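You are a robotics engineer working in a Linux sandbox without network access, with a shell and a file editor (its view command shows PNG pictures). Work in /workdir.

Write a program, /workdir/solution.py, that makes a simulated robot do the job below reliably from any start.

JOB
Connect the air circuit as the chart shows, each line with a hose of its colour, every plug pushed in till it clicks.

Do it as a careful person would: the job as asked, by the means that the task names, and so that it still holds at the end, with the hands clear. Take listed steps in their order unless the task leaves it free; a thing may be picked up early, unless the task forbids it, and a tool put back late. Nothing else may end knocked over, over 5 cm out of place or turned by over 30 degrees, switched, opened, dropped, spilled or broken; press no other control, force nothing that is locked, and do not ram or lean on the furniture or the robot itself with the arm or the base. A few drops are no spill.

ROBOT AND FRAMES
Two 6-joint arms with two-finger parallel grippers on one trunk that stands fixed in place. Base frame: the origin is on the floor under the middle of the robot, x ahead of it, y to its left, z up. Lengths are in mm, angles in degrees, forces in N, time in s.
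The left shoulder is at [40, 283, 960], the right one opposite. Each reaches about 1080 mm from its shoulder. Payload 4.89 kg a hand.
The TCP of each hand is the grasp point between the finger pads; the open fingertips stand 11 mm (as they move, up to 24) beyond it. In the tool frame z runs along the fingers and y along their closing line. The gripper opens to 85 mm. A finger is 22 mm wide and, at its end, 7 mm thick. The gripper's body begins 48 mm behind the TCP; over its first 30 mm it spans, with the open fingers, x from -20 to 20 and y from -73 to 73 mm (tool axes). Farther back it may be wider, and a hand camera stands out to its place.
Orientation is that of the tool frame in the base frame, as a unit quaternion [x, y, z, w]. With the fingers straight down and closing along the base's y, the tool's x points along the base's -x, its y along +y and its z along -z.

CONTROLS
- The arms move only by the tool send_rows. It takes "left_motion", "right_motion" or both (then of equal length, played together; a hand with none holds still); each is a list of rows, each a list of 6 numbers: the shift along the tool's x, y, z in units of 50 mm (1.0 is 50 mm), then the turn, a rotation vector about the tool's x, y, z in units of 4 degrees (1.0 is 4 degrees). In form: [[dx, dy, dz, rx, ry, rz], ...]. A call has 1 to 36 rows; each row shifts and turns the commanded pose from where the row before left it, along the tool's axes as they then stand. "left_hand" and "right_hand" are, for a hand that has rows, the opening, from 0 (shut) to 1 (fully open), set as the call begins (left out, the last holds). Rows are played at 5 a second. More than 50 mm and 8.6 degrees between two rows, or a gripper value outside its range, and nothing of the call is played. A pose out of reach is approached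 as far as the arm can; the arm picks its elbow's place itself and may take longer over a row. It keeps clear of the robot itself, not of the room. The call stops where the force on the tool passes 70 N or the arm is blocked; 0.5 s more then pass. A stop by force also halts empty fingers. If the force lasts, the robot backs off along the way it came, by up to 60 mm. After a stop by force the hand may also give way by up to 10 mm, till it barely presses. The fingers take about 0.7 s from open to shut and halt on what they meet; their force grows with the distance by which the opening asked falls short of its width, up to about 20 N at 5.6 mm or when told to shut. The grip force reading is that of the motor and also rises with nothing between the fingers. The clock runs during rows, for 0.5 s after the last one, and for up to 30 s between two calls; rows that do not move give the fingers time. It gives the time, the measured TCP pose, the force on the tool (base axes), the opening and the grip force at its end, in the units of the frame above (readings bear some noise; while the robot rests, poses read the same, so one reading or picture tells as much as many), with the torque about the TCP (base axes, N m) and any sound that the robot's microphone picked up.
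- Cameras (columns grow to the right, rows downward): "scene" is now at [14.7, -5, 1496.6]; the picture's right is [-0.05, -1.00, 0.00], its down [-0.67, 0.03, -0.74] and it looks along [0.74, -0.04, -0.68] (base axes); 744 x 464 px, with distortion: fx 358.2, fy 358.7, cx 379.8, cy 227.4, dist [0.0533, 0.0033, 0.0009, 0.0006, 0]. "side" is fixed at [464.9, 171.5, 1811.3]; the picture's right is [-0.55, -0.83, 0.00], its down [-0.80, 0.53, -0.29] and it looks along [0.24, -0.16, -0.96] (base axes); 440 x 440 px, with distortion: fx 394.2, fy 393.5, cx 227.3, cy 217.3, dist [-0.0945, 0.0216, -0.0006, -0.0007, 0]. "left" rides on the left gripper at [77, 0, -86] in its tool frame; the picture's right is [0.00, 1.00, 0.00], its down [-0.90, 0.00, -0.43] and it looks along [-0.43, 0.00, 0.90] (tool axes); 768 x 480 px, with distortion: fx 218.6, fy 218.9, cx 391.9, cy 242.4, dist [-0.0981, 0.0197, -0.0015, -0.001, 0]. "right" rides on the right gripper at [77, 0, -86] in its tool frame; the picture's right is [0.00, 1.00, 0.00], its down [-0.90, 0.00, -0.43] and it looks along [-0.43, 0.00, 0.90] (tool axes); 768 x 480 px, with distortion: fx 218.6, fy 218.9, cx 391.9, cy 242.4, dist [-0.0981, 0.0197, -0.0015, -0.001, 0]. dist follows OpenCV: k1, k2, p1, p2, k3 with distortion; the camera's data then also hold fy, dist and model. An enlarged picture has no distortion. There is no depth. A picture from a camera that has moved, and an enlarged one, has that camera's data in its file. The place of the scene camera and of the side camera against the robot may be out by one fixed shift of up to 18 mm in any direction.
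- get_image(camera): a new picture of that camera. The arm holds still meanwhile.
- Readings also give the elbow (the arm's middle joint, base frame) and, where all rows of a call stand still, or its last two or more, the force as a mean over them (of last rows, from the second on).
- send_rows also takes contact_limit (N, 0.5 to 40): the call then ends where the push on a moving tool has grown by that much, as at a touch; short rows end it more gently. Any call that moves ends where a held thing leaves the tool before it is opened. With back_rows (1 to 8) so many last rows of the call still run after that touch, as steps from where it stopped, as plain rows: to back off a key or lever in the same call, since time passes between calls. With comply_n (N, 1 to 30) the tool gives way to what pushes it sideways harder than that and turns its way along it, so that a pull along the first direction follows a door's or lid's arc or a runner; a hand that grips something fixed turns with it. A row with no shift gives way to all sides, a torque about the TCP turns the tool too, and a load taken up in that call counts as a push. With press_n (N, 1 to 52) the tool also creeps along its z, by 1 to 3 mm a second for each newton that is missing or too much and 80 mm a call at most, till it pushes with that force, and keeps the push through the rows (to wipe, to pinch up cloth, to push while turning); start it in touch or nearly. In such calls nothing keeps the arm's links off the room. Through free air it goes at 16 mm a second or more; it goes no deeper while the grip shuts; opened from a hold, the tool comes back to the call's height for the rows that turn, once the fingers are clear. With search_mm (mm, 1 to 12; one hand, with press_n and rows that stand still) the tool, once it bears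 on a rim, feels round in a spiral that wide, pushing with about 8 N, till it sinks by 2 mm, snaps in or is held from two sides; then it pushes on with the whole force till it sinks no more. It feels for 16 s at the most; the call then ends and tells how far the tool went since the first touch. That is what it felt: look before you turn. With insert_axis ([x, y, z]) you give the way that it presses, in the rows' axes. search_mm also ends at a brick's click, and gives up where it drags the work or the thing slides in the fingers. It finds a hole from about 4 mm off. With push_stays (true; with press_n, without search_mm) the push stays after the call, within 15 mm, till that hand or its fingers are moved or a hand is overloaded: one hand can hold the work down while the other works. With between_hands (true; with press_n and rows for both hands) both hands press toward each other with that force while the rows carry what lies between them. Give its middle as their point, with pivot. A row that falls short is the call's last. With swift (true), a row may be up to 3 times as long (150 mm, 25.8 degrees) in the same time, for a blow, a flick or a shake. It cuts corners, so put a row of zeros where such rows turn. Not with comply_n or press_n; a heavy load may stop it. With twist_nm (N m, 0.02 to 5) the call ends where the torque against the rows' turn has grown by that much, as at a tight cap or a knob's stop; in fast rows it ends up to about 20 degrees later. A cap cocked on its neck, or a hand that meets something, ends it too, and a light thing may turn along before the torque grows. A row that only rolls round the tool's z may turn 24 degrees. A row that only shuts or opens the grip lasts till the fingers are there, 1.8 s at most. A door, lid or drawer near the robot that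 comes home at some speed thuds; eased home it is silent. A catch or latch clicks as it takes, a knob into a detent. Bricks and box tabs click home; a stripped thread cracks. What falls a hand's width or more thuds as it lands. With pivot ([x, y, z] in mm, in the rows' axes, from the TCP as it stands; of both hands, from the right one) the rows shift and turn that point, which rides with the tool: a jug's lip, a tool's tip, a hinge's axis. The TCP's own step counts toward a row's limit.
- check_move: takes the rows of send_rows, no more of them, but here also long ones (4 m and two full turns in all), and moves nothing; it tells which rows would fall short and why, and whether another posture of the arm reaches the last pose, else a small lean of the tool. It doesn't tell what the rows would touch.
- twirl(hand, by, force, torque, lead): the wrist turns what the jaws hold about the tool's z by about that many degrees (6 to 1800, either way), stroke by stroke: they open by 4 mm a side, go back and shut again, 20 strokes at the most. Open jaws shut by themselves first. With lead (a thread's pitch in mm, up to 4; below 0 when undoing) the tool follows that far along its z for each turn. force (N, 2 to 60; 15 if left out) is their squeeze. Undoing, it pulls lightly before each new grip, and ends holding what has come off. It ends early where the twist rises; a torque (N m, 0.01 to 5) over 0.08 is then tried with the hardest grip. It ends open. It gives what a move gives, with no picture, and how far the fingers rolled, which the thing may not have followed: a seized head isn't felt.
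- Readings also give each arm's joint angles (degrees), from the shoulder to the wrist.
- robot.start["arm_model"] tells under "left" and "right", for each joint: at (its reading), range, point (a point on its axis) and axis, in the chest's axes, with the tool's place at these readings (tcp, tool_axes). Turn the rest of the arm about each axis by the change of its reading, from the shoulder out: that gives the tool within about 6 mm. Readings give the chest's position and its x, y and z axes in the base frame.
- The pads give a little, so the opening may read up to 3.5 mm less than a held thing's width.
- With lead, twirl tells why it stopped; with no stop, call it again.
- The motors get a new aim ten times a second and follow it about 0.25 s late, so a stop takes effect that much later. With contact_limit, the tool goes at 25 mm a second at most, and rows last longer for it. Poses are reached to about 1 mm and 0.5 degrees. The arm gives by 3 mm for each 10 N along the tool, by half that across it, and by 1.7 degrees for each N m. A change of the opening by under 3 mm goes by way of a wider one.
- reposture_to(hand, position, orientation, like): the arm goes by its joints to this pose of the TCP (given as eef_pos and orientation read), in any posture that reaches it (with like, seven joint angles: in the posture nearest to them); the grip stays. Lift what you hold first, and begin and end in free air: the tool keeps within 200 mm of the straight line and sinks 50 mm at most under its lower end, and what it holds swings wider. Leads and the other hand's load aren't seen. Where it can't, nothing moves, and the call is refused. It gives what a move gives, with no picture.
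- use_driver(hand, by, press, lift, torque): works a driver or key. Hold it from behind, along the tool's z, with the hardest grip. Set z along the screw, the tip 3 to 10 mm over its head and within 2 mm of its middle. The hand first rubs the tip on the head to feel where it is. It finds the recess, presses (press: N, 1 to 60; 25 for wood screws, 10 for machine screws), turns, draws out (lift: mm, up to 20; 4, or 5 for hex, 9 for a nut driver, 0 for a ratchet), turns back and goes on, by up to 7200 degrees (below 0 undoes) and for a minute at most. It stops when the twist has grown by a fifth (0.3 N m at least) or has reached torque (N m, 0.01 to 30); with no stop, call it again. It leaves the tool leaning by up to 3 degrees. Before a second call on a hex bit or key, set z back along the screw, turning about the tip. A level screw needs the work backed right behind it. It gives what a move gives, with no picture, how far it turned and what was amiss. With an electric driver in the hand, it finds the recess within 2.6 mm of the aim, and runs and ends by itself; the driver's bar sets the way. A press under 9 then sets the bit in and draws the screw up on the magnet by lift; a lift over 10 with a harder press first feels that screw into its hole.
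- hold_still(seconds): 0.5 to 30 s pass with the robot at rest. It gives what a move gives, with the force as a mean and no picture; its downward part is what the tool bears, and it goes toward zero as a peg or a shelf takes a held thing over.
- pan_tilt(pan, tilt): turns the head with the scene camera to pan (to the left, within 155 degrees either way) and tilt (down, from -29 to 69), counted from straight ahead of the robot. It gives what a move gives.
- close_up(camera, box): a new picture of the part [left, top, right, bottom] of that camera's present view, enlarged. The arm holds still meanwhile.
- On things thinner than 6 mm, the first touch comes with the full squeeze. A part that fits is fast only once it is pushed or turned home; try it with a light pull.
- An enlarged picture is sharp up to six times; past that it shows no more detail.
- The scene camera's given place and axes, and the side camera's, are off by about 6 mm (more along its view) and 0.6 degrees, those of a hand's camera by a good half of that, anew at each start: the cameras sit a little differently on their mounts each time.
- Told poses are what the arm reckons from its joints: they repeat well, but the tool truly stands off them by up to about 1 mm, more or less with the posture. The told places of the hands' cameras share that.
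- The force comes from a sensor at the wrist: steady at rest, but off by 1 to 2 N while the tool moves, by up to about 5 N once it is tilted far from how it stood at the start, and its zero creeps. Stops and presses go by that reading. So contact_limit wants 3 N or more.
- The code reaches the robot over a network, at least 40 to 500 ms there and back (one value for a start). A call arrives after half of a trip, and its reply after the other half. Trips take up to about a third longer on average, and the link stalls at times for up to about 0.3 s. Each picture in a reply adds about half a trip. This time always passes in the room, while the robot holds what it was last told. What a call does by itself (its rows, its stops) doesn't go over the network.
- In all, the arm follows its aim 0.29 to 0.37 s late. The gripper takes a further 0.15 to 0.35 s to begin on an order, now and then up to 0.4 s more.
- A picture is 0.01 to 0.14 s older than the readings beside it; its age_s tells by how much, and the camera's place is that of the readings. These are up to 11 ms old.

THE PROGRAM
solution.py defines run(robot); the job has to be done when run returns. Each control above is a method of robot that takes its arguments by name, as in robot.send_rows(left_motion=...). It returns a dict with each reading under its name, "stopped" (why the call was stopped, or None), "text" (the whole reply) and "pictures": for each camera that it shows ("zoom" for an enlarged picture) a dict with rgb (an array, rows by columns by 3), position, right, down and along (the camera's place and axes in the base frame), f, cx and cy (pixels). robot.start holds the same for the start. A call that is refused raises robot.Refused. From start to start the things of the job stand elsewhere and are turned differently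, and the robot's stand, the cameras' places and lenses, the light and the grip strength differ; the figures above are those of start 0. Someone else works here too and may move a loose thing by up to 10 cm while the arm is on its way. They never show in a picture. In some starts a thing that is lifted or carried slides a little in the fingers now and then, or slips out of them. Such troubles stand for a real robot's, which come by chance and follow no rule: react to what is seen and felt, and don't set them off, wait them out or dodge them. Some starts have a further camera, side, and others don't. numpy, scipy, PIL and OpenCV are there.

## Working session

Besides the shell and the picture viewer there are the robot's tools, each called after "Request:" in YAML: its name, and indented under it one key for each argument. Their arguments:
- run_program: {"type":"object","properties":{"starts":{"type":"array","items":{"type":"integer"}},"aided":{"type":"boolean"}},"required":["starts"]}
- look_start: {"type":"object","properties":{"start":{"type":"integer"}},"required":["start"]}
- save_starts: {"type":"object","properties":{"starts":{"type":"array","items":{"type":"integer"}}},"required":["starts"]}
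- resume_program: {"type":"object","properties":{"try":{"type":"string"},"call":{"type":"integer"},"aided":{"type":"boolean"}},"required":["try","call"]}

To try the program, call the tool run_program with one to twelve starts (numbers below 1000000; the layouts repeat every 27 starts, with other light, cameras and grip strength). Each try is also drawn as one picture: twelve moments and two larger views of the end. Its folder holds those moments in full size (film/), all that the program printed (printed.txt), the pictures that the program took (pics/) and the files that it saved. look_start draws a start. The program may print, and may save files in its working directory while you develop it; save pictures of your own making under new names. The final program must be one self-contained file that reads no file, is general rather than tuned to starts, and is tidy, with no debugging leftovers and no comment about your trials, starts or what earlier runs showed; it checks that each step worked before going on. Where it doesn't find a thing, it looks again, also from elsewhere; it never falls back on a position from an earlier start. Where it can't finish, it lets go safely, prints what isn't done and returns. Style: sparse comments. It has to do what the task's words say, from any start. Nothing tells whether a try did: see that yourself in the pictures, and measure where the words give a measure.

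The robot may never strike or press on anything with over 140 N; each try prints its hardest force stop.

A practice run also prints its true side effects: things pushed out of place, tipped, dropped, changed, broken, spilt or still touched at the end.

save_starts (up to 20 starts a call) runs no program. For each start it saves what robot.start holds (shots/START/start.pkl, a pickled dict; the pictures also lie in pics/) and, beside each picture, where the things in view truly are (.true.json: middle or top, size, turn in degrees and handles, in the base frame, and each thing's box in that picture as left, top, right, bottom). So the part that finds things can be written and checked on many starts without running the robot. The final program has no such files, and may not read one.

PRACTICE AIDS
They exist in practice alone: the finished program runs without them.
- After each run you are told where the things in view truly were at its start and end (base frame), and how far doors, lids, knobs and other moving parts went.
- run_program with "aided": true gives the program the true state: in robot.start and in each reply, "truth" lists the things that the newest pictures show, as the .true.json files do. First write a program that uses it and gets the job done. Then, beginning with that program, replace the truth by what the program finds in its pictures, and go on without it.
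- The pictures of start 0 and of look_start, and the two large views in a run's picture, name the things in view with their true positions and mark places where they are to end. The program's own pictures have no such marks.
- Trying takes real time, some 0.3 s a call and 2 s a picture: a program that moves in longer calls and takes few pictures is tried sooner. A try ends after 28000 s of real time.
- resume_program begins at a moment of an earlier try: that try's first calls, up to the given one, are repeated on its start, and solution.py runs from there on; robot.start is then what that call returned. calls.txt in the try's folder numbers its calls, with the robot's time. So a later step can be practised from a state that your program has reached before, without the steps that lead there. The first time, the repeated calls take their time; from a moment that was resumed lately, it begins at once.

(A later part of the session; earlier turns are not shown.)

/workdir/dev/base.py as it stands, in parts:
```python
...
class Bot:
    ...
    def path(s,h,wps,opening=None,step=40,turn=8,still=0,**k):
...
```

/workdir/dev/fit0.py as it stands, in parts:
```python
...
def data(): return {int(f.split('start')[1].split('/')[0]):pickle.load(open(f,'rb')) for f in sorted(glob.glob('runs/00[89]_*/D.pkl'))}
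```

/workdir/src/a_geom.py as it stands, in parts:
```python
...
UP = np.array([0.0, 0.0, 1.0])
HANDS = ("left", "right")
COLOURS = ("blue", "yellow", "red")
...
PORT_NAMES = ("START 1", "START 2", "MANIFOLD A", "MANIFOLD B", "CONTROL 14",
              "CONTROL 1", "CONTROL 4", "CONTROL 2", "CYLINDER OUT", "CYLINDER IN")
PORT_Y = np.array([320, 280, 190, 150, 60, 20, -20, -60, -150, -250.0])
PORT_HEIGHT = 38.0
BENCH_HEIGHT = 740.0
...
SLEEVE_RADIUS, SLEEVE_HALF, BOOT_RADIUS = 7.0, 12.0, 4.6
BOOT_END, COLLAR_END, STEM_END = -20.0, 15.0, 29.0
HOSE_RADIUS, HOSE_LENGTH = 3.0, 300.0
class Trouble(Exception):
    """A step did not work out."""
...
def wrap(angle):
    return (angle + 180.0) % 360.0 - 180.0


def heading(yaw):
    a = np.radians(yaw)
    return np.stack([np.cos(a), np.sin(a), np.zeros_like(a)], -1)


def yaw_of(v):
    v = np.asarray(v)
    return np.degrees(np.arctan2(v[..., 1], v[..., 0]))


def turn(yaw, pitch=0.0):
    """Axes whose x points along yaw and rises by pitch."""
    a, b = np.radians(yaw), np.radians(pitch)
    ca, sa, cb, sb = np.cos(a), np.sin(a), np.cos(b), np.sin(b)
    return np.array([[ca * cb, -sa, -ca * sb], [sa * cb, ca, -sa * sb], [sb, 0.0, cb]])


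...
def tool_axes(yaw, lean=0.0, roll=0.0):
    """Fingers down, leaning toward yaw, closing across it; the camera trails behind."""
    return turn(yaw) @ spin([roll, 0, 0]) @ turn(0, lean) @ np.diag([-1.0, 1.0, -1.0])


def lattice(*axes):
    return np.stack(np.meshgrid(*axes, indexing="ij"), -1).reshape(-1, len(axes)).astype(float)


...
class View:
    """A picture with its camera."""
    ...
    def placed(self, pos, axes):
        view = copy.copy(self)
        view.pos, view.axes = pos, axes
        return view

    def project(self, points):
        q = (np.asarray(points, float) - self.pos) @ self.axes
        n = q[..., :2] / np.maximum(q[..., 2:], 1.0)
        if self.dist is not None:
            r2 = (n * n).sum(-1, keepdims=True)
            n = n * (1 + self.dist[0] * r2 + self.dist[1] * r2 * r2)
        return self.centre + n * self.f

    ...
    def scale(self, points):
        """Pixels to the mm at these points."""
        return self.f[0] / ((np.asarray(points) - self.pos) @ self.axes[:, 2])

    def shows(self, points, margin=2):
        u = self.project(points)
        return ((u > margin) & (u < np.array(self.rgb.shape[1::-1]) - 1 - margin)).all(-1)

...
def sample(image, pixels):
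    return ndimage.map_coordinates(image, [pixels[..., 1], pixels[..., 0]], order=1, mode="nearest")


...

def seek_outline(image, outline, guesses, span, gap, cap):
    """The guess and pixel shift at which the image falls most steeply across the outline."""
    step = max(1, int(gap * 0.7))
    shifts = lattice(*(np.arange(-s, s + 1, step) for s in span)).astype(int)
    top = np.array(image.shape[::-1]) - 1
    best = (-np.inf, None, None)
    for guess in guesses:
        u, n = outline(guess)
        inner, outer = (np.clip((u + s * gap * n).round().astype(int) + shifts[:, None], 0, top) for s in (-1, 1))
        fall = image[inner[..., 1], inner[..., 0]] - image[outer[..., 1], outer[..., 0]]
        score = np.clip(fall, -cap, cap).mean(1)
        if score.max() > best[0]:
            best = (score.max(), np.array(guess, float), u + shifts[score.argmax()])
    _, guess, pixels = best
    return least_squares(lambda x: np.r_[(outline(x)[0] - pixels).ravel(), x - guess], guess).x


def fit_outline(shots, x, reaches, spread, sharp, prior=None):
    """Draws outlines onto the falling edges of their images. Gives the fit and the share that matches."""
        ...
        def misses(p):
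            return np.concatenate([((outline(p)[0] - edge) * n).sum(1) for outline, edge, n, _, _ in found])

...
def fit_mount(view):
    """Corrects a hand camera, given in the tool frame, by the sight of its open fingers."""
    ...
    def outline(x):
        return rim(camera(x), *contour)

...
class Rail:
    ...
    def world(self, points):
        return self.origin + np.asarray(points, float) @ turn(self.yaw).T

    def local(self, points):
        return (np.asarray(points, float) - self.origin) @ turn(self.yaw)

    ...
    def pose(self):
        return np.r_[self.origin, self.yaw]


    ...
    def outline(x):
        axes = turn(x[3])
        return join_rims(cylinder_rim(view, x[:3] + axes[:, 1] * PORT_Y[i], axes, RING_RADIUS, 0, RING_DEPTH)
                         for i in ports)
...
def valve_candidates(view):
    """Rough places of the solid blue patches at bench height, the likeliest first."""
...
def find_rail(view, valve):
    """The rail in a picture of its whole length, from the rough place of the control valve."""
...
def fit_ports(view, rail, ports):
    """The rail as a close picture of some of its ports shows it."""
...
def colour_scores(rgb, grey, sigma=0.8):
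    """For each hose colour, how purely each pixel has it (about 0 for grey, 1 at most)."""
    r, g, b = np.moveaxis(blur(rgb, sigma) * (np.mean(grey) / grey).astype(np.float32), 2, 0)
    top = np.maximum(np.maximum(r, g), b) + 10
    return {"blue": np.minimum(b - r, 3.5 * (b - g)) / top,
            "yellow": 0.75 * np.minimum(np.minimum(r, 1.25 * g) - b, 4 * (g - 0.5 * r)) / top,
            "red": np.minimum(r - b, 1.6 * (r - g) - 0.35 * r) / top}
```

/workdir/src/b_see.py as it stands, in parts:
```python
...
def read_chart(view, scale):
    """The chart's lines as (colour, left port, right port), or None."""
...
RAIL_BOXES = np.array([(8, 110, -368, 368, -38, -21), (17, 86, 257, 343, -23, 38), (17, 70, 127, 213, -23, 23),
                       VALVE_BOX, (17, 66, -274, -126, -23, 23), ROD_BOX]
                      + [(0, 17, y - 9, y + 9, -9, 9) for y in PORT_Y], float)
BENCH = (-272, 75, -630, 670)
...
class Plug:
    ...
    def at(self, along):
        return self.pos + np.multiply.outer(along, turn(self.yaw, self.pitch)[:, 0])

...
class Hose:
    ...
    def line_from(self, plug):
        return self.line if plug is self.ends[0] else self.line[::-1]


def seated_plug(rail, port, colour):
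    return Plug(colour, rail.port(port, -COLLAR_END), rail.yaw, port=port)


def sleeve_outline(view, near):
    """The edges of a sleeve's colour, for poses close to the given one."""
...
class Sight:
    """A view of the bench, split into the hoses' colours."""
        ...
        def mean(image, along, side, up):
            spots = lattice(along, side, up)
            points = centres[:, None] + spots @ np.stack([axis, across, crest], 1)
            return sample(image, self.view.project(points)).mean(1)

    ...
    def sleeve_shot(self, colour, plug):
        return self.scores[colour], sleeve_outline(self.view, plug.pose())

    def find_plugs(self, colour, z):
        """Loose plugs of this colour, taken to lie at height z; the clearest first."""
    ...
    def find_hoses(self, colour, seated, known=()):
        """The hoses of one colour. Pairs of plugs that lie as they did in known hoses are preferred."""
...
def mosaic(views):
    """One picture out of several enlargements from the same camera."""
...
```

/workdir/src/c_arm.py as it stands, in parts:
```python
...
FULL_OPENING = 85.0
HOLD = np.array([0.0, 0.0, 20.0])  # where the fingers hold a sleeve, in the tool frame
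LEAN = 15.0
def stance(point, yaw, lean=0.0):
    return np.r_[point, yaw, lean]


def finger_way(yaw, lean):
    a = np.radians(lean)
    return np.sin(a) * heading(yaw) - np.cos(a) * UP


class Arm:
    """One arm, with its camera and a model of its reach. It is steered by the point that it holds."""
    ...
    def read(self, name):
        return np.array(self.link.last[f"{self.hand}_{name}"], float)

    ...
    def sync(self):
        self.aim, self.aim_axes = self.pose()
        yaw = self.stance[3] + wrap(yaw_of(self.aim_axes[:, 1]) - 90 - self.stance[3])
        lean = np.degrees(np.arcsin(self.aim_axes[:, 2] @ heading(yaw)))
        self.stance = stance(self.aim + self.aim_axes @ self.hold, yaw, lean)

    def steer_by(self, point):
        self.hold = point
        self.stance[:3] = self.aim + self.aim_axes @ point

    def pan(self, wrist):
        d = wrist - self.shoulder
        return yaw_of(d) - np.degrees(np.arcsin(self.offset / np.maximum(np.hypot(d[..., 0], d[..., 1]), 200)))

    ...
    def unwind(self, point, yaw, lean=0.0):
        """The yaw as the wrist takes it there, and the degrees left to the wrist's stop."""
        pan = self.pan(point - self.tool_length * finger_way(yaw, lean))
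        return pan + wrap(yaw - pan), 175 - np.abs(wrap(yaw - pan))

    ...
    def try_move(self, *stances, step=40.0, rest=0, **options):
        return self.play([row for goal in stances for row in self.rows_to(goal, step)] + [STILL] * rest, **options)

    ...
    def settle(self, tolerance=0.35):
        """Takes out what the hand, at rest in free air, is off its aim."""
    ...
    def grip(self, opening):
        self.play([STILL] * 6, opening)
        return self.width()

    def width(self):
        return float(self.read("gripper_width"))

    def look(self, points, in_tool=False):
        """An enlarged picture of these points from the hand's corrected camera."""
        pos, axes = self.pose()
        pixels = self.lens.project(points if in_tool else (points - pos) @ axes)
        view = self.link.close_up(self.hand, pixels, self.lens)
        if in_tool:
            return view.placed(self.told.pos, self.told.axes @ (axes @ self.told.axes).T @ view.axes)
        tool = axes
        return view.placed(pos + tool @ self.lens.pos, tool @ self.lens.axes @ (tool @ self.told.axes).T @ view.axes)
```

```bash
cd /workdir; python3 - <<'E'
p='src/c_arm.py'; s=open(p).read()
i=s.index("        if in_tool:\n")
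s=s[:i]+'''        if in_tool:
            return view.placed(self.lens.pos, self.lens.axes)
        axes = view.axes @ self.told.axes.T
        return view.placed(view.pos + axes @ (self.lens.pos - self.told.pos), axes @ self.lens.axes)


class Link:
    """The robot, with its latest readings."""

    def __init__(self, robot):
        self.robot, self.last = robot, robot.start
        self.heard = ""

    def call(self, name, **arguments):
        try:
            reply = getattr(self.robot, name)(**arguments)
        except self.robot.Refused as error:
            raise Trouble(f"{name} was refused: {error}") from error
        if "left_eef_pos" in reply:
            self.last = reply
        self.heard += "".join(line for line in reply["text"].splitlines() if line.startswith("heard"))
        return reply

    def picture(self, camera):
        return View(self.call("get_image", camera=camera)["pictures"][camera])

    def close_up(self, camera, pixels, lens):
        size = np.array(lens.rgb.shape[1::-1])
        low, high = pixels.min(0), pixels.max(0)
        half = size / 2 * np.clip(((high - low) / size).max(), 1 / 6, 0.9)
        middle = np.clip((low + high) / 2, half, size - half)
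        box = [int(round(v)) for v in np.r_[middle - half, middle + half]]
        return View(self.call("close_up", camera=camera, box=box)["pictures"]["zoom"])
'''
open(p,'w').write(s)
E
cat > src/d_plan.py <<'E'


# ---------------------------------------------------------------- planning

PLUG_OPENING, HOSE_OPENING = 25.0, 17.0
SEATED = -COLLAR_END
FULL_LENGTH = HOSE_LENGTH - 2 * BOOT_END


@dataclass(eq=False)
class Move:
    """A hose taken by a plug (or by itself) and led to a port (or laid down at a goal)."""
    cost: float
    arm: Arm
    hose: Hose
    plug: Plug
    grasp: np.ndarray
    port: int = None
    goal: np.ndarray = None

    @property
    def opening(self):
        return PLUG_OPENING if self.plug else HOSE_OPENING


def plug_balls(plug):
    return np.c_[plug.at([-16, -8, 0, 8, 16, 25]), [5, 7, 7, 7, 6, 4]]


def hose_balls(hose):
    """Balls (x, y, z, radius) that fill a hose, and how far along it they lie from its first plug."""
    along = 5.0 * np.arange(len(hose.line)) - BOOT_END
    balls = [np.c_[hose.line, np.full(len(along), HOSE_RADIUS)]] + [plug_balls(plug) for plug in hose.ends]
    ends = [np.full(6, place) for place in (0, along[-1] - BOOT_END)[:len(hose.ends)]]
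    return np.vstack(balls), np.concatenate([along] + ends)


def rail_balls(rail):
    rims = []
    for x0, x1, y0, y1, _, top in RAIL_BOXES:
        xs, ys = (np.linspace(a, b, int((b - a) / 9) + 2) for a, b in ((x0, x1), (y0, y1)))
        rims += [lattice([x0], ys, [top]), lattice(xs, [y0, y1], [top])]
    points = rail.world(np.vstack(rims))
    return np.c_[points, np.zeros(len(points))]


def finger_gaps(points, yaws, lean, opening, balls):
    """The room between the balls and a hand that takes something at each of the points."""
    if not len(balls):
        return np.full(len(points), 100.0)
    d = (balls[:, :3] - points[:, None]) @ np.stack([heading(yaws), heading(yaws + 90), 0 * points + UP], 2)
    height = d[..., 2] + balls[:, 3] + 4
    along, across = d[..., 0] + d[..., 2] * np.tan(np.radians(lean)), np.abs(d[..., 1])
    wide = opening / 2 + np.interp(height, (6, 8, 38, 46, 50, 95), (7, 13.5, 13.5, 29, 32, 54))
    thick = np.interp(height, (38, 42, 58, 62), (11, 14, 14, 20))
    fingers = np.maximum(np.maximum(np.abs(along) - thick, across - wide) - balls[:, 3], -3 * height)
    camera = np.maximum(np.maximum(np.abs(along + 70) - 45, across - 30), 80 - 1.5 * lean - height)
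    return np.minimum(fingers, camera).min(1)


def trail(ends, start, goals, length):
    """Where the end of a slack line comes to lie when its start is led to each of the goals."""
    ends = ends + 0 * goals
    for share in np.linspace(0, 1, 20):
        hands = start + share * (goals - start)
        d = (ends - hands) * (1, 1, 0)
        ends = ends - d * np.maximum(0, 1 - length / np.linalg.norm(d, axis=1, keepdims=True))
    return ends


def ramp(value, low, high):
    return np.clip((value - low) / (high - low), 0, 1)


class Planner:
    """Picks the next move by its cost: crowding, reach, winding and way."""

    def __init__(self, job, hoses):
        self.job, self.rail, self.hoses = job, job.rail, hoses
        self.balls = {hose: hose_balls(hose) for hose in hoses}
        seated = [plug_balls(seated_plug(self.rail, port, colour)) for port, colour in job.seated.items()]
        self.fixed = np.vstack([rail_balls(self.rail)] + seated)

    def loose(self, hose, place=None):
        """The balls of all hoses, but for this one, or for its part around a place along it."""
        balls, along = self.balls[hose]
        own = balls[:0] if place is None else balls[np.abs(along - place) > 42]
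        return np.vstack([own] + [self.balls[other][0] for other in self.hoses if other is not hose])

    def crowding(self, points, yaws, lean, opening, loose):
        hard = finger_gaps(points, yaws, lean, opening, self.fixed)
        cost = 28 * np.clip(6 - finger_gaps(points, yaws, lean, opening, loose), 0, 30) + 10 * np.clip(8 - hard, 0, 8)
        for place in self.job.setbacks:
            cost += 150 * (np.linalg.norm((points - place)[:, :2], axis=1) < 15)
        return np.where(hard < 1, np.inf, cost)

    @staticmethod
    def strain(arm, points, yaws, lean):
        """The cost of reaching these poses; the yaws count as they are wound."""
        slack = arm.slack(points, yaws, lean)
        wound, room = arm.unwind(points, yaws, lean)
        across = ramp(-arm.side * points[..., 1], 0, 300)
        cost = 60 * ramp(slack, 80, 15) + 30 * ramp(room, 25, 4) + 40 * across
        return np.where((slack < 15) | (room < 4) | (np.abs(wound - yaws) > 1), np.inf, cost)

    def open_ports(self, hose):
        """The ports that a loose plug of this hose may go to, each with the other port of its line."""
        taken = [plug.port for plug in hose.ends if plug.port is not None]
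        pairs = [pair for colour, *ports in self.job.lines if colour == hose.colour for pair in (ports, ports[::-1])]
        return [(a, b) for a, b in pairs if a not in self.job.seated
                and ([b] == taken if taken else b not in self.job.seated)]

    def winding(self, hose, plug):
        """The yaw of a loose plug, counted on from the port through all turns of its hose."""
        if all(end.port is None for end in hose.ends):
            return plug.yaw
        line = hose.line_from(plug)[::-1]
        return np.unwrap(np.r_[self.rail.yaw + 180, yaw_of(np.diff(line[::3], axis=0)), plug.yaw], period=360)[-1]

    def connections(self, hose, points, yaws, tails, loose):
        """For each arm and port, the costs of connecting a plug that lies at these poses."""
        crowding = self.crowding(points, yaws, LEAN, PLUG_OPENING, loose)
        for port, partner in self.open_ports(hose):
            side = np.sign(PORT_Y[partner] - PORT_Y[port])
            mouth = self.rail.port(port, SEATED)
            cost = crowding + 0.15 * np.linalg.norm(points - mouth, axis=1)
            if partner not in self.job.seated:
                rests = trail(tails, points, mouth + 0 * points, FULL_LENGTH - 15)
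                cost = cost + 0.8 * np.clip(230 - side * self.rail.local(rests)[:, 1] + side * PORT_Y[port], 0, None)
                away = np.where(np.linalg.norm(rests - tails, axis=1) > 15, yaw_of(rests - mouth), yaw_of(tails - points))
                cost = cost + 0.4 * np.minimum(self.crowding(rests, away, LEAN, PLUG_OPENING, self.loose(hose)), 400)
            for arm in self.job.arms:
                if port not in arm.mouths:
                    continue
                wound = arm.unwind(points, yaws, LEAN)[0]
                if partner in self.job.seated:
                    curl = 450 * (np.abs(wound - (yaws - 180 - 180 * side)) > 180)
                else:
                    curl = 2.5 * np.clip(np.abs(wound + 90 * side) - 70, 0, None)
                total = (cost + curl + self.strain(arm, points, wound, LEAN) + 120 * self.job.misses.count((arm, port))
                         + self.strain(arm, mouth, self.rail.yaw, LEAN))
                yield total, arm, port, wound

    def priority(self, hose):
        """Begun lines come first, then hoses that lie on top and near the ports."""
        if any(plug.port is not None for plug in hose.ends):
            return -300.0
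        return 60 * min(hose.covered, 2) - 0.4 * self.rail.local(hose.line)[:, 0].mean() + 300 * (len(hose.ends) < 2)

    def place_of(self, hose, plug):
        return 0.0 if plug is hose.ends[0] else self.balls[hose][1].max()

    def tail_of(self, hose, plug):
        return next((end.pos for end in hose.ends if end is not plug), hose.line[-1])

    def connecting_moves(self, hose):
        for plug in hose.ends:
            if plug.port is None:
                loose = self.loose(hose, self.place_of(hose, plug))
                for cost, arm, port, wound in self.connections(
                        hose, plug.pos[None], np.array([self.winding(hose, plug)]), self.tail_of(hose, plug)[None], loose):
                    yield Move(cost[0] + self.priority(hose), arm, hose, plug, stance(plug.pos, wound[0], LEAN), port=port)

    def prospects(self, hose, points, yaws, tails):
        """The least cost of connecting a plug after it has come to lie at these poses."""
        costs = [option[0] for option in self.connections(hose, points, yaws, tails, self.loose(hose))]
        x = self.rail.local(points)[:, 0]
        return np.min(costs + [np.full(len(points), 900.0)], 0) + 1000 * ramp(x, BENCH[0] + 45, BENCH[0] + 15)

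    def resting_places(self, hose, point, place):
        """Places on the bench to which this point of a hose can be led without pulling at a port."""
        y = self.rail.local(point)[1]
        ys = np.arange(max(y - 280, BENCH[2] + 90), min(y + 281, BENCH[3] - 90), 40)
        goals = self.rail.world(lattice(np.arange(BENCH[0] + 45, -70, 25), ys, [SLEEVE_RADIUS - PORT_HEIGHT]))
        for plug in hose.ends:
            if plug.port is not None:
                free = abs(place - self.place_of(hose, plug)) - 45
                goals = goals[np.linalg.norm(goals - plug.at(-40), axis=1) < free - 25]
        return goals

    def shifts(self, hose, plug, point, yaw, place, goals, turns, prospects):
        """The best way, for each arm, to take a hose at this point and lay it down at one of the goals."""
        opening = PLUG_OPENING if plug else HOSE_OPENING
        prospects = prospects + 0.3 * np.linalg.norm(goals - point, axis=1) + 0.2 * np.abs(turns) + 150
        for arm, back in itertools.product(self.job.arms, (0, 180)):
            wound = arm.unwind(point, yaw + back)[0]
            cost = (self.crowding(point[None], wound[None], 0, opening, self.loose(hose, place))
                    + self.strain(arm, point, wound, 0) + self.strain(arm, goals, wound + turns, 0) + prospects)
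            k = cost.argmin()
            yield Move(cost[k] + self.priority(hose), arm, hose, plug, stance(point, wound),
                       goal=stance(goals[k], wound + turns[k]))

    def plug_shifts(self, hose):
        for plug in hose.ends:
            place = self.place_of(hose, plug)
            goals = self.resting_places(hose, plug.pos, place)
            if plug.port is None and len(goals):
                index, turns = lattice(range(len(goals)), np.arange(-135, 136, 45)).T
                goals = goals[index.astype(int)]
                tails = trail(self.tail_of(hose, plug), plug.pos, goals, FULL_LENGTH - 15)
                yaws = self.winding(hose, plug) + turns
                bend = np.clip(np.abs(wrap(yaws - yaw_of(goals - tails))) - 60, 0, None)
                prospects = self.prospects(hose, goals, yaws, tails) + bend
                yield from self.shifts(hose, plug, plug.pos, plug.yaw, place, goals, turns, prospects)

    def hose_shifts(self, hose):
        for i in range(4, len(hose.line) - 4, 2):
            point, place = np.r_[hose.line[i, :2], self.rail.table + 5], 5.0 * i - BOOT_END
            yaw = yaw_of(hose.line[i + 3] - hose.line[i - 3])
            goals = self.resting_places(hose, point, place)
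            crowding = self.crowding(point[None], yaw[None], 0, HOSE_OPENING, self.loose(hose, place))
            if hose.line[i, 2] > self.rail.table + 12 or not len(goals) or crowding[0] > 500:
                continue
            rests = [end.pos + 0 * goals if end.port is not None else
                     trail(end.pos, point, goals, 0.95 * abs(place - self.place_of(hose, end))) for end in hose.ends]
            prospects = np.full(len(goals), 600.0) - 0.6 * np.linalg.norm(goals - point, axis=1)
            for end, rest, tails in zip(hose.ends, rests, rests[::-1] if len(rests) > 1 else [goals]):
                if end.port is None:
                    swing = wrap(yaw_of(rest - goals) - end.yaw) * ramp(np.linalg.norm(rest - end.pos, axis=1), 0, 40)
                    after = self.prospects(hose, rest, self.winding(hose, end) + swing, tails)
                    prospects = np.minimum(prospects, after + 80)
            yield from self.shifts(hose, None, point, yaw, place, goals, np.zeros(len(goals)), prospects)

    def best_move(self):
        moves = []
        for hose in self.hoses:
            if self.open_ports(hose):
                moves += self.connecting_moves(hose)
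        for hose in sorted(self.hoses, key=self.priority):
            if self.open_ports(hose) and all(move.cost > self.priority(hose) + 250 for move in moves):
                moves += [*self.plug_shifts(hose), *self.hose_shifts(hose)]
        return min((move for move in moves if np.isfinite(move.cost)), key=lambda move: move.cost, default=None)

    def free_spot(self, move, near):
        """Where to lay down what the hand holds."""
        place = self.place_of(move.hose, move.plug) if move.plug else FULL_LENGTH / 2
        goals = np.vstack([move.grasp[:3], self.resting_places(move.hose, near[:3], place)])
        yaws = np.full(len(goals), near[3])
        cost = (self.crowding(goals, yaws, near[4], move.opening, self.loose(move.hose))
                + self.strain(move.arm, goals, yaws, near[4]) + np.linalg.norm(goals - near[:3], axis=1))
        return stance(goals[cost.argmin()], *near[3:]) if np.isfinite(cost.min()) else move.grasp
E
cat > src/e_job.py <<'E'


# ---------------------------------------------------------------- the job

PORT_GROUPS = ([0, 1, 2, 3], [4, 5, 6, 7], [8, 9])
TRAVEL_HEIGHT, CARRY_HEIGHT = 130.0, 66.0  # of the held point, over the bench
MOST_MOVES = 60


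def around(point, x, y, z=0.0):
    return point + lattice([-x, x], [-y, y], [-z, z])


class Job:
    def __init__(self, robot):
        self.link = Link(robot)
        self.arms = [Arm(self.link, hand) for hand in HANDS]
        self.rail = self.seen_rail = self.scene = None
        self.lines, self.hoses = [], []
        self.seated = {}
        self.setbacks, self.misses = [], []

    # ------------------------------------------------------------ getting about

    def rise(self, arm):
        floor = (self.rail.table if self.rail else BENCH_HEIGHT) + TRAVEL_HEIGHT
        return arm.stance + stance(UP * max(0.0, floor - arm.stance[2]), 0)

    def travel(self, arm, goal, **options):
        """Takes an empty hand to the goal, over the top of everything."""
        start = self.rise(arm)
        over = goal + stance(UP * max(0.0, self.rail.table + TRAVEL_HEIGHT - goal[2]), 0)
        arm.move(start, over, goal, **options)
        if np.linalg.norm(arm.pose()[0] - arm.aim) > 12:
            arm.sync()
            raise Trouble(f"the {arm.hand} hand does not reach its place")

    def park(self, arm):
        goal = stance([450, 520 * arm.side, 1000], 0)
        if np.linalg.norm(arm.stance - goal) > 5:
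            arm.steer_by(HOLD)
            arm.move(self.rise(arm), goal)

    # ------------------------------------------------------------ first looks

    def scene_close_up(self, points):
        return self.link.close_up("scene", self.scene.project(points), self.scene)

    def locate_rail(self):
        for head in (None, (0, 42), (20, 42), (-20, 42), (0, 30), (0, 55)):
            if head:
                self.link.call("pan_tilt", pan=head[0], tilt=head[1])
            self.scene = self.link.picture("scene")
            for valve in valve_candidates(self.scene)[:3]:
                rail, match = find_rail(self.scene_close_up(around(valve, 65, 410, 40)), valve)
                if match > 0.5 and self.scene.shows(rail.world(lattice([-250, 0], [-550, 550], [-PORT_HEIGHT]))).all():
                    self.rail = self.seen_rail = rail
                    return
        raise Trouble("the valves were not found")

    def locate_chart(self):
        for y, half in ((0, 260), (30, 230), (0, 330), (100, 280), (-100, 280), (0, 420)):
            view = self.scene_close_up(self.rail.world(np.vstack([lattice([150], [y - half, y + half], [-40]),
                                                                  lattice([330], [y - half, y + half], [260])])))
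            self.lines = read_chart(view, view.scale(self.rail.world([290, 0, 100])))
            if self.lines:
                return
        self.lines = []
        raise Trouble("the chart could not be read")

    def calibrate(self, arm):
        """Corrects the hand's camera by the sight of its fingers over the bench."""
        best = 0.4
        for x, y in ((-260, 250), (-240, 420), (-260, 80)):
            self.travel(arm, stance(self.rail.world([x, y * arm.side, 110]), self.rail.yaw),
                        opening=FULL_OPENING, rest=3)
            view = arm.look(lattice([-14, 14], [-56, 56], [0]), in_tool=True)
            lens, match = fit_mount(view.placed(arm.told.pos, arm.told.axes))
            if match > best:
                best, arm.lens = match, arm.told.placed(lens.pos, lens.axes)
            if match > 0.65:
                return

    def look_at_ports(self, arm, lookout, ports):
        self.travel(arm, lookout, opening=FULL_OPENING, rest=3)
        ys = PORT_Y[ports]
        return arm.look(self.rail.world(lattice([-40, 25], [ys.min() - 35, ys.max() + 35], [-15, 15])))

    def measure_ports(self, arm):
        """Finds the mouths of the ports that this arm reaches, as its own camera sees them."""
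        for ports in PORT_GROUPS[::arm.side]:
            near = [port for port in ports if arm.slack(self.rail.port(port, SEATED), self.rail.yaw, LEAN) > 20]
            for back, aside in ((25, 0), (45, 15), (10, -15)) if near else ():
                lookout = stance(self.rail.world([-back, PORT_Y[near].mean() + aside, 46]), self.rail.yaw, LEAN)
                rail, match = fit_ports(self.look_at_ports(arm, lookout, ports), self.rail, ports)
                if match > 0.7:
                    arm.mouths.update({port: rail.port(port) for port in near})
                    arm.lookouts.append((lookout, ports, rail))
                    break

    def prepare(self):
        for arm in self.arms:
            self.park(arm)
        self.locate_rail()
        self.locate_chart()
        for arm in self.arms:
            self.calibrate(arm)
            self.measure_ports(arm)
            self.park(arm)
        found = [(PORT_Y[port], mouth) for arm in self.arms for port, mouth in arm.mouths.items()]
        if len({y for y, _ in found}) < len(PORT_Y):
            raise Trouble("not all ports were found within reach")
        way, origin = np.polyfit(*zip(*found), 1)
        self.rail = Rail(origin, yaw_of(way) - 90)

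    # ------------------------------------------------------------ surveying the hoses

    def survey(self):
        """Traces the hoses in the scene camera's pictures, which are lined up by the rail."""
        strips = np.linspace(BENCH[2], BENCH[3], 4)
        view = mosaic([self.scene_close_up(self.seen_rail.world(lattice([BENCH[0] - 10, 60], [a, b], [-PORT_HEIGHT, 10])))
                       for a, b in zip(strips, strips[1:])])
        axes = turn(self.rail.yaw - self.seen_rail.yaw)
        view = view.placed(self.rail.origin + axes @ (view.pos - self.seen_rail.origin), axes @ view.axes)
        self.trace(Sight(view, self.rail))

    def trace(self, sight):
        self.hoses = [hose for colour in COLOURS for hose in sight.find_hoses(
            colour, [seated_plug(self.rail, port, c) for port, c in self.seated.items() if c == colour],
            [hose for hose in self.hoses if hose.colour == colour])]

    # ------------------------------------------------------------ taking hold

    def overlook(self, arm, grasp, opening):
        """A sight of the place of a grasp from straight above, or as nearly as the arm reaches."""
        point = grasp[:3] + 205 * UP + tool_axes(grasp[3]) @ (HOLD - arm.lens.pos)
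        while arm.slack(point, grasp[3]) < 20:
            point -= 10 * heading(arm.pan(point))
        self.travel(arm, stance(point, grasp[3]), opening=opening, rest=3)
        return Sight(arm.look(grasp[:3] + lattice([-65, 65], [-65, 65], [0]) @ turn(grasp[3]).T), self.rail)

    def hover(self, arm, grasp):
        self.travel(arm, grasp - stance(32 * finger_way(*grasp[3:]), 0), rest=3)
        arm.settle(0.8)

    def aim_at_plug(self, move, top):
        """The plug's pose, from the sight above and a second one from between the fingers."""
        arm, colour = move.arm, move.hose.colour
        plugs = [plug for plug in top.find_plugs(colour, self.rail.table + SLEEVE_RADIUS)
                 if np.linalg.norm(plug.pos - move.plug.pos) < 25 and abs(wrap(plug.yaw - move.plug.yaw)) < 45]
        if not plugs:
            raise Trouble("the plug is not where it was seen")
        plug = min(plugs, key=lambda p: np.linalg.norm(p.pos - move.plug.pos))
        yaw = move.grasp[3] + wrap(plug.yaw - move.plug.yaw)
        self.hover(arm, stance(plug.pos, yaw, move.grasp[4]))
        near = Sight(arm.look(around(plug.pos, 22, 22, 10)), self.rail, top.grey)
        shots = [sight.sleeve_shot(colour, plug) for sight in (top, near)]
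        sight_line = (plug.pos - top.view.pos) / (plug.pos - top.view.pos)[2]
        guesses = [plug.pose() + np.r_[rise * sight_line, 0, pitch] for rise in range(-2, 26, 2) for pitch in (-12, 0, 12)]
        x = max(guesses, key=lambda g: outline_contrast(*shots[1], g, 8))
        x, _ = fit_outline(shots, x, (12, 7, 4, 3), (5, 5, 3, 10, 4), 0.025)
        if outline_contrast(*shots[1], x, 4) < 0.1:
            raise Trouble("the plug was not made out from near")
        x[2] = max(x[2], self.rail.table + SLEEVE_RADIUS)
        return stance(x[:3], yaw + wrap(x[3] - plug.yaw), move.grasp[4]), x[4]

    def aim_at_hose(self, move, top):
        point, yaw = move.grasp[:3] - 2 * UP, move.grasp[3]
        trials = lattice(np.arange(-14, 14.1, 0.5), np.arange(-30, 31, 3))
        centres = point + trials[:, :1] * heading(yaw + 90)
        axes = np.stack([heading(yaw + trials[:, 1]), heading(yaw + trials[:, 1] + 90)], 1)
        inside, beside = (sample(top.own[move.hose.colour], top.view.project(
            centres[:, None] + lattice(np.arange(-12, 13, 3), across) @ axes)).mean(1) for across in ([-2, 0, 2], [-4.5, 4.5]))
        k = (inside - 0.6 * beside - 0.01 * np.abs(trials[:, 0])).argmax()
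        if inside[k] < 0.7:
            raise Trouble("the hose is not where it was seen")
        grasp = stance(centres[k] + 2 * UP, yaw + trials[k, 1], move.grasp[4])
        self.hover(move.arm, grasp)
        return grasp, 0.0

    def take(self, move, planner):
        """Closes the fingers on the plug or hose. Gives the angle by which it points up."""
        arm = move.arm
        top = self.overlook(arm, move.grasp, move.opening)
        self.grey = top.grey
        grasp, pitch = (self.aim_at_plug if move.plug else self.aim_at_hose)(move, top)
        if finger_gaps(grasp[None, :3], grasp[None, 3], grasp[4], move.opening, planner.fixed)[0] < -1:
            raise Trouble("the rail is in the fingers' way")
        arm.move(grasp - stance(22 * finger_way(*grasp[3:]), 0), step=15)
        if not arm.try_move(grasp, step=5, rest=2, contact_limit=8) and arm.stance[2] > grasp[2] + 2:
            raise Trouble("the fingers came down on something")
        low, high = (12.5, 17) if move.plug else (2, 9)
        if not low < arm.grip(0) < high:
            raise Trouble(f"the fingers closed on {arm.width():.1f} mm")
        move.grasp = grasp
        return pitch

    def sleeve_in_hand(self, arm, colour, guess):
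        """The pose of the held sleeve, in a frame in which it lies level at the origin if held as meant."""
        axes = tool_axes(0, LEAN)
        view = arm.look(around(HOLD, 20, 25, 12), in_tool=True)
        view = view.placed(axes @ (view.pos - HOLD), axes @ view.axes)
        shot = colour_scores(view.rgb, self.grey, 1.2)[colour], sleeve_outline(view, guess)
        trials = guess + lattice(np.arange(-10, 10.1, 1), [0], np.arange(-4, 8.1, 2), [0], [-14, 0, 14])
        x = max(trials, key=lambda g: outline_contrast(*shot, g, 6) - 0.002 * np.abs(g - guess).sum())
        x, _ = fit_outline([shot], x, (9, 5, 4, 3), (5, 2, 1.5, 2, 3), 0.02, guess)
        if outline_contrast(*shot, x, 4) < 0.1:
            raise Trouble("the plug is not seen in the fingers")
        return x

    # ------------------------------------------------------------ carrying

    def carry(self, move, *stances):
        arm = move.arm
        arm.move(*stances, step=22, rest=2)
        if arm.width() < (10 if move.plug else 1.5):
            raise Trouble("it slipped out of the fingers")

    def lifted(self, move, goal):
        """The first stance of a carry: up, and a little toward the goal, so that the hose stays slack."""
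        grasp = move.arm.stance
        way = (goal[:3] - grasp[:3]) * (1, 1, 0)
        point = grasp[:3] + way * min(1, 15 / (np.linalg.norm(way) + 1))
        if self.rail.local(grasp[:3])[0] > -80:
            point = grasp[:3] - 8 * heading(self.rail.yaw)
        return stance([point[0], point[1], self.rail.table + CARRY_HEIGHT], *grasp[3:])

    def lay_down(self, move, goal):
        over = goal + stance(UP * (self.rail.table + CARRY_HEIGHT - goal[2]), 0)
        self.carry(move, self.lifted(move, goal), over, goal + stance(22 * UP, 0))
        move.arm.try_move(goal + stance(UP, 0), step=5, contact_limit=6)

    def let_go(self, arm, opening):
        arm.steer_by(HOLD)
        arm.grip(opening)
        arm.try_move(arm.stance - stance(35 * finger_way(*arm.stance[3:]), 0), step=12)

    # ------------------------------------------------------------ plugging in

    def facing(self, arm, port, x, lean, z=0.0):
        return stance(arm.mouths[port] + x * heading(self.rail.yaw) + z * UP, self.rail.yaw, lean)

    def push_home(self, arm, port, lean, z=0.0):
        """Pushes a plug whose stem is in the port until it clicks."""
        self.link.heard = ""
        for beyond in (2.5, 4.0, 5.0):
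            arm.move(self.facing(arm, port, SEATED + beyond, lean, z), step=1.5, rest=2)
            if "snap" in self.link.heard or "click" in self.link.heard:
                return True
        return False

    def connect(self, move, pitch):
        arm, port, colour = move.arm, move.port, move.hose.colour
        meant = np.array([0, 0, 0, 0, pitch])
        taken = self.sleeve_in_hand(arm, colour, meant)
        lean = LEAN - pitch
        gate = self.facing(arm, port, -90, lean, CARRY_HEIGHT - PORT_HEIGHT)
        self.carry(move, self.lifted(move, gate), gate, self.facing(arm, port, -55, lean, 14), self.facing(arm, port, -44, lean))
        for z in (0, 0, 1.8, -1.8):
            held = meant + self.sleeve_in_hand(arm, colour, taken) - taken
            held[0] += taken[0]
            if not -7 < held[0] < 3.5 or abs(held[4]) > 14:
                raise Trouble("the plug sits badly in the fingers")
            lean = LEAN - held[4]
            arm.steer_by(HOLD + tool_axes(0, LEAN).T @ held[:3])
            arm.move(self.facing(arm, port, -33, lean, z), step=6, rest=3)
            arm.settle()
            entered = arm.try_move(self.facing(arm, port, -23, lean, z), step=1.5, rest=1, contact_limit=7)
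            if entered and self.push_home(arm, port, lean, z):
                self.seated[port] = colour
                return
            arm.move(self.facing(arm, port, -44, lean), step=5, rest=2)
            if arm.width() < 10:
                raise Trouble("it slipped out of the fingers")
        self.misses.append((arm, port))
        raise Trouble(f"the plug does not go into {PORT_NAMES[port]}")

    def make(self, move, planner):
        arm, holding = move.arm, False
        try:
            pitch = self.take(move, planner)
            holding = True
            if move.port is None:
                self.lay_down(move, move.goal + stance([0, 0, 0], move.grasp[3] - move.grasp[3]))
            else:
                self.connect(move, pitch)
        except Trouble as trouble:
            print(f"Trying anew, since {trouble}.")
            if not holding:
                self.setbacks.append(move.grasp[:3])
            elif arm.width() > (10 if move.plug else 1.5):
                self.lay_down(move, planner.free_spot(move, arm.stance))
        finally:
            self.let_go(arm, move.opening)
        self.park(arm)

    # ------------------------------------------------------------ the whole

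    def missing(self):
        return [f"{colour} from {PORT_NAMES[a]} to {PORT_NAMES[b]}" for colour, a, b in self.lines
                if a not in self.seated or b not in self.seated]

    def work(self):
        self.prepare()
        for _ in range(MOST_MOVES):
            if not self.missing():
                return
            self.survey()
            planner = Planner(self, self.hoses)
            move = planner.best_move()
            if move is None:
                raise Trouble("no hose can be taken")
            self.make(move, planner)


def run(robot):
    job = Job(robot)
    try:
        job.work()
    except Trouble as trouble:
        print(f"Stopped, since {trouble}.")
    for line in job.missing():
        print(f"Not done: {line}.")
E
python3 - <<'E'
p='/workdir/src/a_geom.py'; s=open(p).read()
s=s.replace('''def seek_outline(''','''def outline_contrast(image, outline, x, gap):
    """How far the image falls across the outline, on average."""
    u, n = outline(x)
    return np.clip(sample(image, u - gap * n) - sample(image, u + gap * n), -0.5, 0.5).mean()


def seek_outline(''')
open(p,'w').write(s)
E
cat > dev/debug.py <<'E'


# ---- development logging
import pickle, traceback, time as _time
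np.set_printoptions(precision=1, suppress=True, linewidth=170)
def _log(job,*a):
    print(f"[{job.link.last['time']:.0f}]",*a)
def _wrap(cls,name,after=None,before=None):
    f=getattr(cls,name)
    def g(self,*a,**k):
        if before: before(self,*a,**k)
        r=f(self,*a,**k)
        if after: after(self,r,*a,**k)
        return r
    setattr(cls,name,g)
_N=[0]
def _draw(job,r,sight):
    v=sight.view; im=v.rgb[:,:,::-1].copy()
    for k,h in enumerate(job.hoses):
        col=[(255,255,255),(0,255,0),(255,0,255),(255,255,0),(0,128,255)][k%5] if len(h.ends)==2 else (0,0,0)
        for p in v.project(h.line)[::2]: cv2.circle(im,tuple(p.round().astype(int)),1,col,-1)
        for e in h.ends:
            a,b=v.project(e.at([0,45])).round().astype(int); cv2.arrowedLine(im,tuple(a),tuple(b),col,1,tipLength=.2)
    _N[0]+=1
    job._im=(im,v)
    _save(job)
    pickle.dump(dict(view=vars(v),rail=job.rail.pose(),seated=dict(job.seated)),open(f's{_N[0]:02d}.pkl','wb'))
    _log(job,'survey',_N[0],[(h.colour[0],[e.port if e.port is not None else round(e.score,2) for e in h.ends],len(h.line)*5,h.covered) for h in job.hoses])
def _save(job):
    im,v=job._im
    u=v.project(job.rail.world(lattice([-285,70],[-560,620],[-38,20]))).astype(int)
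    cv2.imwrite(f's{_N[0]:02d}.png',im[max(0,u[:,1].min()):u[:,1].max(),max(0,u[:,0].min()):u[:,0].max()])
def _move(job,m,planner):
    _log(job,'MOVE',m.arm.hand,m.hose.colour,'plug' if m.plug else 'hose',job.rail.local(m.grasp[:3]),m.grasp[3:],'->',m.port if m.goal is None else (job.rail.local(m.goal[:3]),m.goal[3:]),'cost',round(float(m.cost)))
    im,v=job._im
    a,b=v.project([m.grasp[:3],job.rail.port(m.port) if m.goal is None else m.goal[:3]]).astype(int)
    cv2.circle(im,tuple(a),14,(0,255,255),1); cv2.line(im,tuple(a),tuple(b),(0,255,255),1); _save(job)
_wrap(Job,'trace',_draw)
_wrap(Job,'make',before=_move)
_wrap(Job,'prepare',lambda j,r:_log(j,'rail',j.rail.pose(),'seen',j.seen_rail.pose(),[(a.hand,sorted(a.mouths),a.lens.pos-a.told.pos,[l[2].pose() for l in a.lookouts]) for a in j.arms]))
_wrap(Job,'aim_at_plug',lambda j,r,m,t:_log(j,'  aim',r[0]-m.grasp,'z',round(r[0][2]-j.rail.table,1),'pitch',round(r[1],1)))
_wrap(Job,'aim_at_hose',lambda j,r,m,t:_log(j,'  aim hose',r[0]-m.grasp))
_wrap(Job,'sleeve_in_hand',lambda j,r,a,c,g:_log(j,'  in hand',r,'w',a.width(),'F',a.read('force')))
_wrap(Job,'push_home',lambda j,r,a,*x:_log(j,'  push',r,'F',a.read('force'),'X',j.rail.local(a.pose()[0]+a.pose()[1]@a.hold)[0].round(1)),lambda j,a,*x:_log(j,'  entered F',a.read('force')))
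def _call(link,r,name,**k):
    extra=[l for l in r['text'].splitlines() if l.startswith('heard')]
    if r.get('stopped') or (extra and extra!=['heard: snap']): print('     ',name,r.get('stopped'),extra,[r.get(h+'_force') for h in HANDS if h+'_motion' in k])
_wrap(Link,'call',_call)
E
cat > build.sh <<'E'
#!/bin/bash
cd /workdir
cat src/a_geom.py src/b_see.py src/c_arm.py src/d_plan.py src/e_job.py > solution.py
if [ "$1" != final ]; then cat dev/debug.py >> solution.py; fi
python3 -c "import solution" && wc -l solution.py
E
chmod +x build.sh; ./build.sh; python3 t.py | grep -v "^[0-9]"
```

```text
1391 solution.py
    [(2, 305, 0), (2, 305, 2), (2, 305, 0), (2, 310, 8), (2, 310, 6)] [ 9.9  6.   6.1 12.5] 9.9 1.3
    [(2, 305, 2), (2, 305, 0), (2, 310, 0), (2, 305, 0), (2, 305, 0)] [ 2.4  2.4 10.4 12.5] 11.5 1.2
    [(2, 300, 0), (2, 305, 0), (2, 300, 0), (2, 305, 0), (2, 300, 0)] [ 4.5  4.5  7.7 12.4] 11.0 1.1
    [(2, 305, 0), (2, 305, 0), (2, 305, 0), (2, 305, 2), (2, 305, 0)] [ 4.7  3.3  9.2 12.5] 10.8 1.3
    [(2, 305, 0), (2, 305, 2), (2, 310, 0), (2, 305, 0), (2, 305, 0)] [ 3.6  4.3 13.2 12.5] 11.7 1.1
    [(2, 310, 0), (2, 305, 2), (2, 310, 0), (2, 310, 0), (2, 305, 0)] [ 9.1  6.8  9.  12.5] 11.2 1.1
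    [(2, 305, 0), (2, 305, 0), (2, 305, 0), (2, 305, 8), (2, 305, 0)] [ 7.6  3.8  9.5 12.4] 10.7 1.1
    [(2, 305, 0), (2, 305, 2), (2, 310, 0), (2, 305, 0), (2, 305, 0)] [ 8.1  5.6 12.2 12.5] 10.4 1.2
    [(2, 310, 0), (2, 305, 0), (2, 310, 0), (2, 310, 0), (2, 305, 5)] [ 9.6  4.9 10.5 12.5] 10.8 1.3
    [(2, 300, 0), (2, 310, 0), (2, 305, 0), (2, 305, 3), (2, 305, 0)] [ 3.9  4.3  8.3 12.5] 11.1 1.3
    [(2, 305, 0), (2, 310, 0), (2, 305, 0), (2, 305, 0), (2, 305, 3)] [ 4.2  3.7 12.3 12.5] 11.6 1.3
```

```bash
cd /workdir; cat > dev/offline.py <<'E'
import sys,pickle,time,types
sys.path.insert(0,'/workdir')
src=''.join(open(f'/workdir/src/{n}.py').read() for n in 'a_geom b_see c_arm d_plan e_job'.split())
open('/workdir/dev/sol.py','w').write(src)
from dev.sol import *
import dev.sol as sol
np.set_printoptions(precision=1,suppress=True,linewidth=170)
LINES=[('blue',0,2),('blue',3,5),('yellow',1,4),('red',6,8),('red',7,9)]
def fake(start,rail,seated={}):
    r=types.SimpleNamespace(start=pickle.load(open(f'/workdir/shots/{start%27}/start.pkl','rb')))
    j=Job(r); j.rail=rail; j.lines=LINES; j.seated=dict(seated)
    for a in j.arms: a.mouths={p:rail.port(p) for p in range(10) if a.slack(rail.port(p,SEATED),0.,LEAN)>20}
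    return j
def load(f):
    d=pickle.load(open(f,'rb')); v=View.__new__(View); v.__dict__.update(d['view'])
    return v,Rail(d['rail'][:3],d['rail'][3]),d['seated']
def show(j,m):
    if m is None: return None
    return (m.arm.hand,m.hose.colour,'plug' if m.plug else 'hose',j.rail.local(m.grasp[:3]),m.grasp[3:],m.port if m.goal is None else (j.rail.local(m.goal[:3]),m.goal[3:]),round(float(m.cost),0))
E
cat > t2.py <<'E'
from dev.offline import *
from dev.fit0 import data
for s,D in data().items():
    v=View(D['scene']); rail,m=find_rail(View(D['rail']),valve_candidates(v)[0])
    y0=min((-120,-70,-20,30,80),key=lambda y:abs(y-rail.origin[1])); true=Rail(np.array([853.5,y0,778]),0.)
    w=mosaic([View(D['hl']),View(D['hr'])]); Rm=turn(true.yaw-rail.yaw)
    w=w.placed(true.origin+Rm@(w.pos-rail.origin),Rm@w.axes)
    j=fake(s,true); j.trace(Sight(w,true))
    P=Planner(j,j.hoses); t=time.time(); m=P.best_move(); print(s,[sorted(a.mouths) for a in j.arms],show(j,m),round(time.time()-t,1))
    if s==9:
        for h in j.hoses:
            t=time.time(); ms=[*P.connecting_moves(h),*P.plug_shifts(h),*P.hose_shifts(h)]; ms.sort(key=lambda m:m.cost)
            print(round(time.time()-t,1)); [print('    ',show(j,m)) for m in ms[:3]]
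E
python3 t2.py
```

```text
0 [[0, 1, 2, 3, 4, 5, 6, 7], [2, 3, 4, 5, 6, 7, 8, 9]] ('right', 'red', 'plug', array([-138.2,  -17.1,  -31. ]), array([93.9, 15. ]), 6, 189.0) 0.0
1 [[0, 1, 2, 3, 4, 5, 6, 7], [2, 3, 4, 5, 6, 7, 8, 9]] ('left', 'yellow', 'plug', array([-50.1,  66.5, -31. ]), array([-102.2,   15. ]), 4, 39.0) 0.0
2 [[0, 1, 2, 3, 4, 5, 6, 7], [3, 4, 5, 6, 7, 8, 9]] ('right', 'blue', 'plug', array([-192.8,   -4.4,  -31. ]), array([-85.,  15.]), 5, 112.0) 0.0
11 [[0, 1, 2, 3, 4, 5, 6, 7, 8], [5, 6, 7, 8, 9]] ('left', 'blue', 'plug', array([-180.4,   -4.3,  -31. ]), array([-81.9,  15. ]), 5, 108.0) 0.0
14 [[0, 1, 2, 3, 4, 5, 6, 7], [3, 4, 5, 6, 7, 8, 9]] ('left', 'yellow', 'plug', array([-50.2, 291.6, -31. ]), array([94.2, 15. ]), 1, 32.0) 0.0
21 [[0, 1, 2, 3, 4, 5, 6, 7, 8], [4, 5, 6, 7, 8, 9]] ('left', 'blue', 'plug', array([-121.6,  159.3,  -31. ]), array([-89.5,  15. ]), 2, 71.0) 0.0
23 [[0, 1, 2, 3, 4, 5, 6, 7, 8], [4, 5, 6, 7, 8, 9]] ('right', 'red', 'plug', array([ -45.6, -115.6,  -31. ]), array([82., 15.]), 7, 32.0) 0.0
26 [[0, 1, 2, 3, 4, 5, 6, 7], [3, 4, 5, 6, 7, 8, 9]] ('left', 'yellow', 'plug', array([-66.8,  92.8, -31. ]), array([-97.7,  15. ]), 4, 36.0) 0.0
3 [[0, 1, 2, 3, 4, 5, 6, 7], [3, 4, 5, 6, 7, 8, 9]] ('right', 'red', 'plug', array([-39.4,  26.3, -31. ]), array([-52.5,  15. ]), 8, 86.0) 0.0
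5 [[0, 1, 2, 3, 4, 5], [2, 3, 4, 5, 6, 7, 8, 9]] ('right', 'red', 'plug', array([-239. , -252.9,  -31. ]), array([-108.3,   15. ]), 9, 117.0) 0.0
9 [[0, 1, 2, 3, 4, 5, 6, 7, 8], [4, 5, 6, 7, 8, 9]] ('left', 'yellow', 'plug', array([-107. ,  126.1,  -31. ]), array([-92.6,  15. ]), 4, 58.0) 0.0
0.9
     ('left', 'blue', 'plug', array([-184.8,  -31.6,  -31. ]), array([-80.9,  15. ]), 5, 112.0)
     ('left', 'blue', 'plug', array([-239. ,  302.3,  -31. ]), array([102.4,  15. ]), 0, 119.0)
     ('right', 'blue', 'plug', array([-184.8,  -31.6,  -31. ]), array([-80.9,  15. ]), 5, 127.0)
0.8
     ('right', 'blue', 'hose', array([ -62.8, -299.1,  -33. ]), array([83.5,  0. ]), (array([-227., -180.,  -31.]), array([83.5,  0. ])), 423.0)
     ('right', 'blue', 'hose', array([ -62.8, -299.1,  -33. ]), array([-96.5,   0. ]), (array([-227., -180.,  -31.]), array([-96.5,   0. ])), 423.0)
     ('right', 'blue', 'hose', array([ -61.6, -289.2,  -33. ]), array([84.5,  0. ]), (array([-227., -180.,  -31.]), array([84.5,  0. ])), 442.0)
0.6
     ('left', 'yellow', 'plug', array([-107. ,  126.1,  -31. ]), array([-92.6,  15. ]), 4, 58.0)
     ('left', 'yellow', 'plug', array([-96.5, 463.1, -31. ]), array([101.3,  15. ]), 1, 141.0)
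     ('left', 'yellow', 'plug', array([-107. ,  126.1,  -31. ]), array([-92.6,   0. ]), (array([-102. ,  126.1,  -31. ]), array([-92.6,   0. ])), 208.0)
0.2
     ('left', 'red', 'plug', array([-12.1, 331.9, -31. ]), array([93.4, 15. ]), 6, inf)
     ('right', 'red', 'plug', array([-12.1, 331.9, -31. ]), array([93.4, 15. ]), 6, inf)
     ('left', 'red', 'plug', array([-12.1, 331.9, -31. ]), array([93.4, 15. ]), 8, inf)
0.4
     ('right', 'red', 'plug', array([  10.4, -437.8,  -31. ]), array([-85.7,  15. ]), 9, 408.0)
     ('right', 'red', 'plug', array([ -63.6, -109.3,  -31. ]), array([99.7, 15. ]), 7, 423.0)
     ('right', 'red', 'plug', array([ -63.6, -109.3,  -31. ]), array([99.7, 15. ]), 6, 429.0)
```

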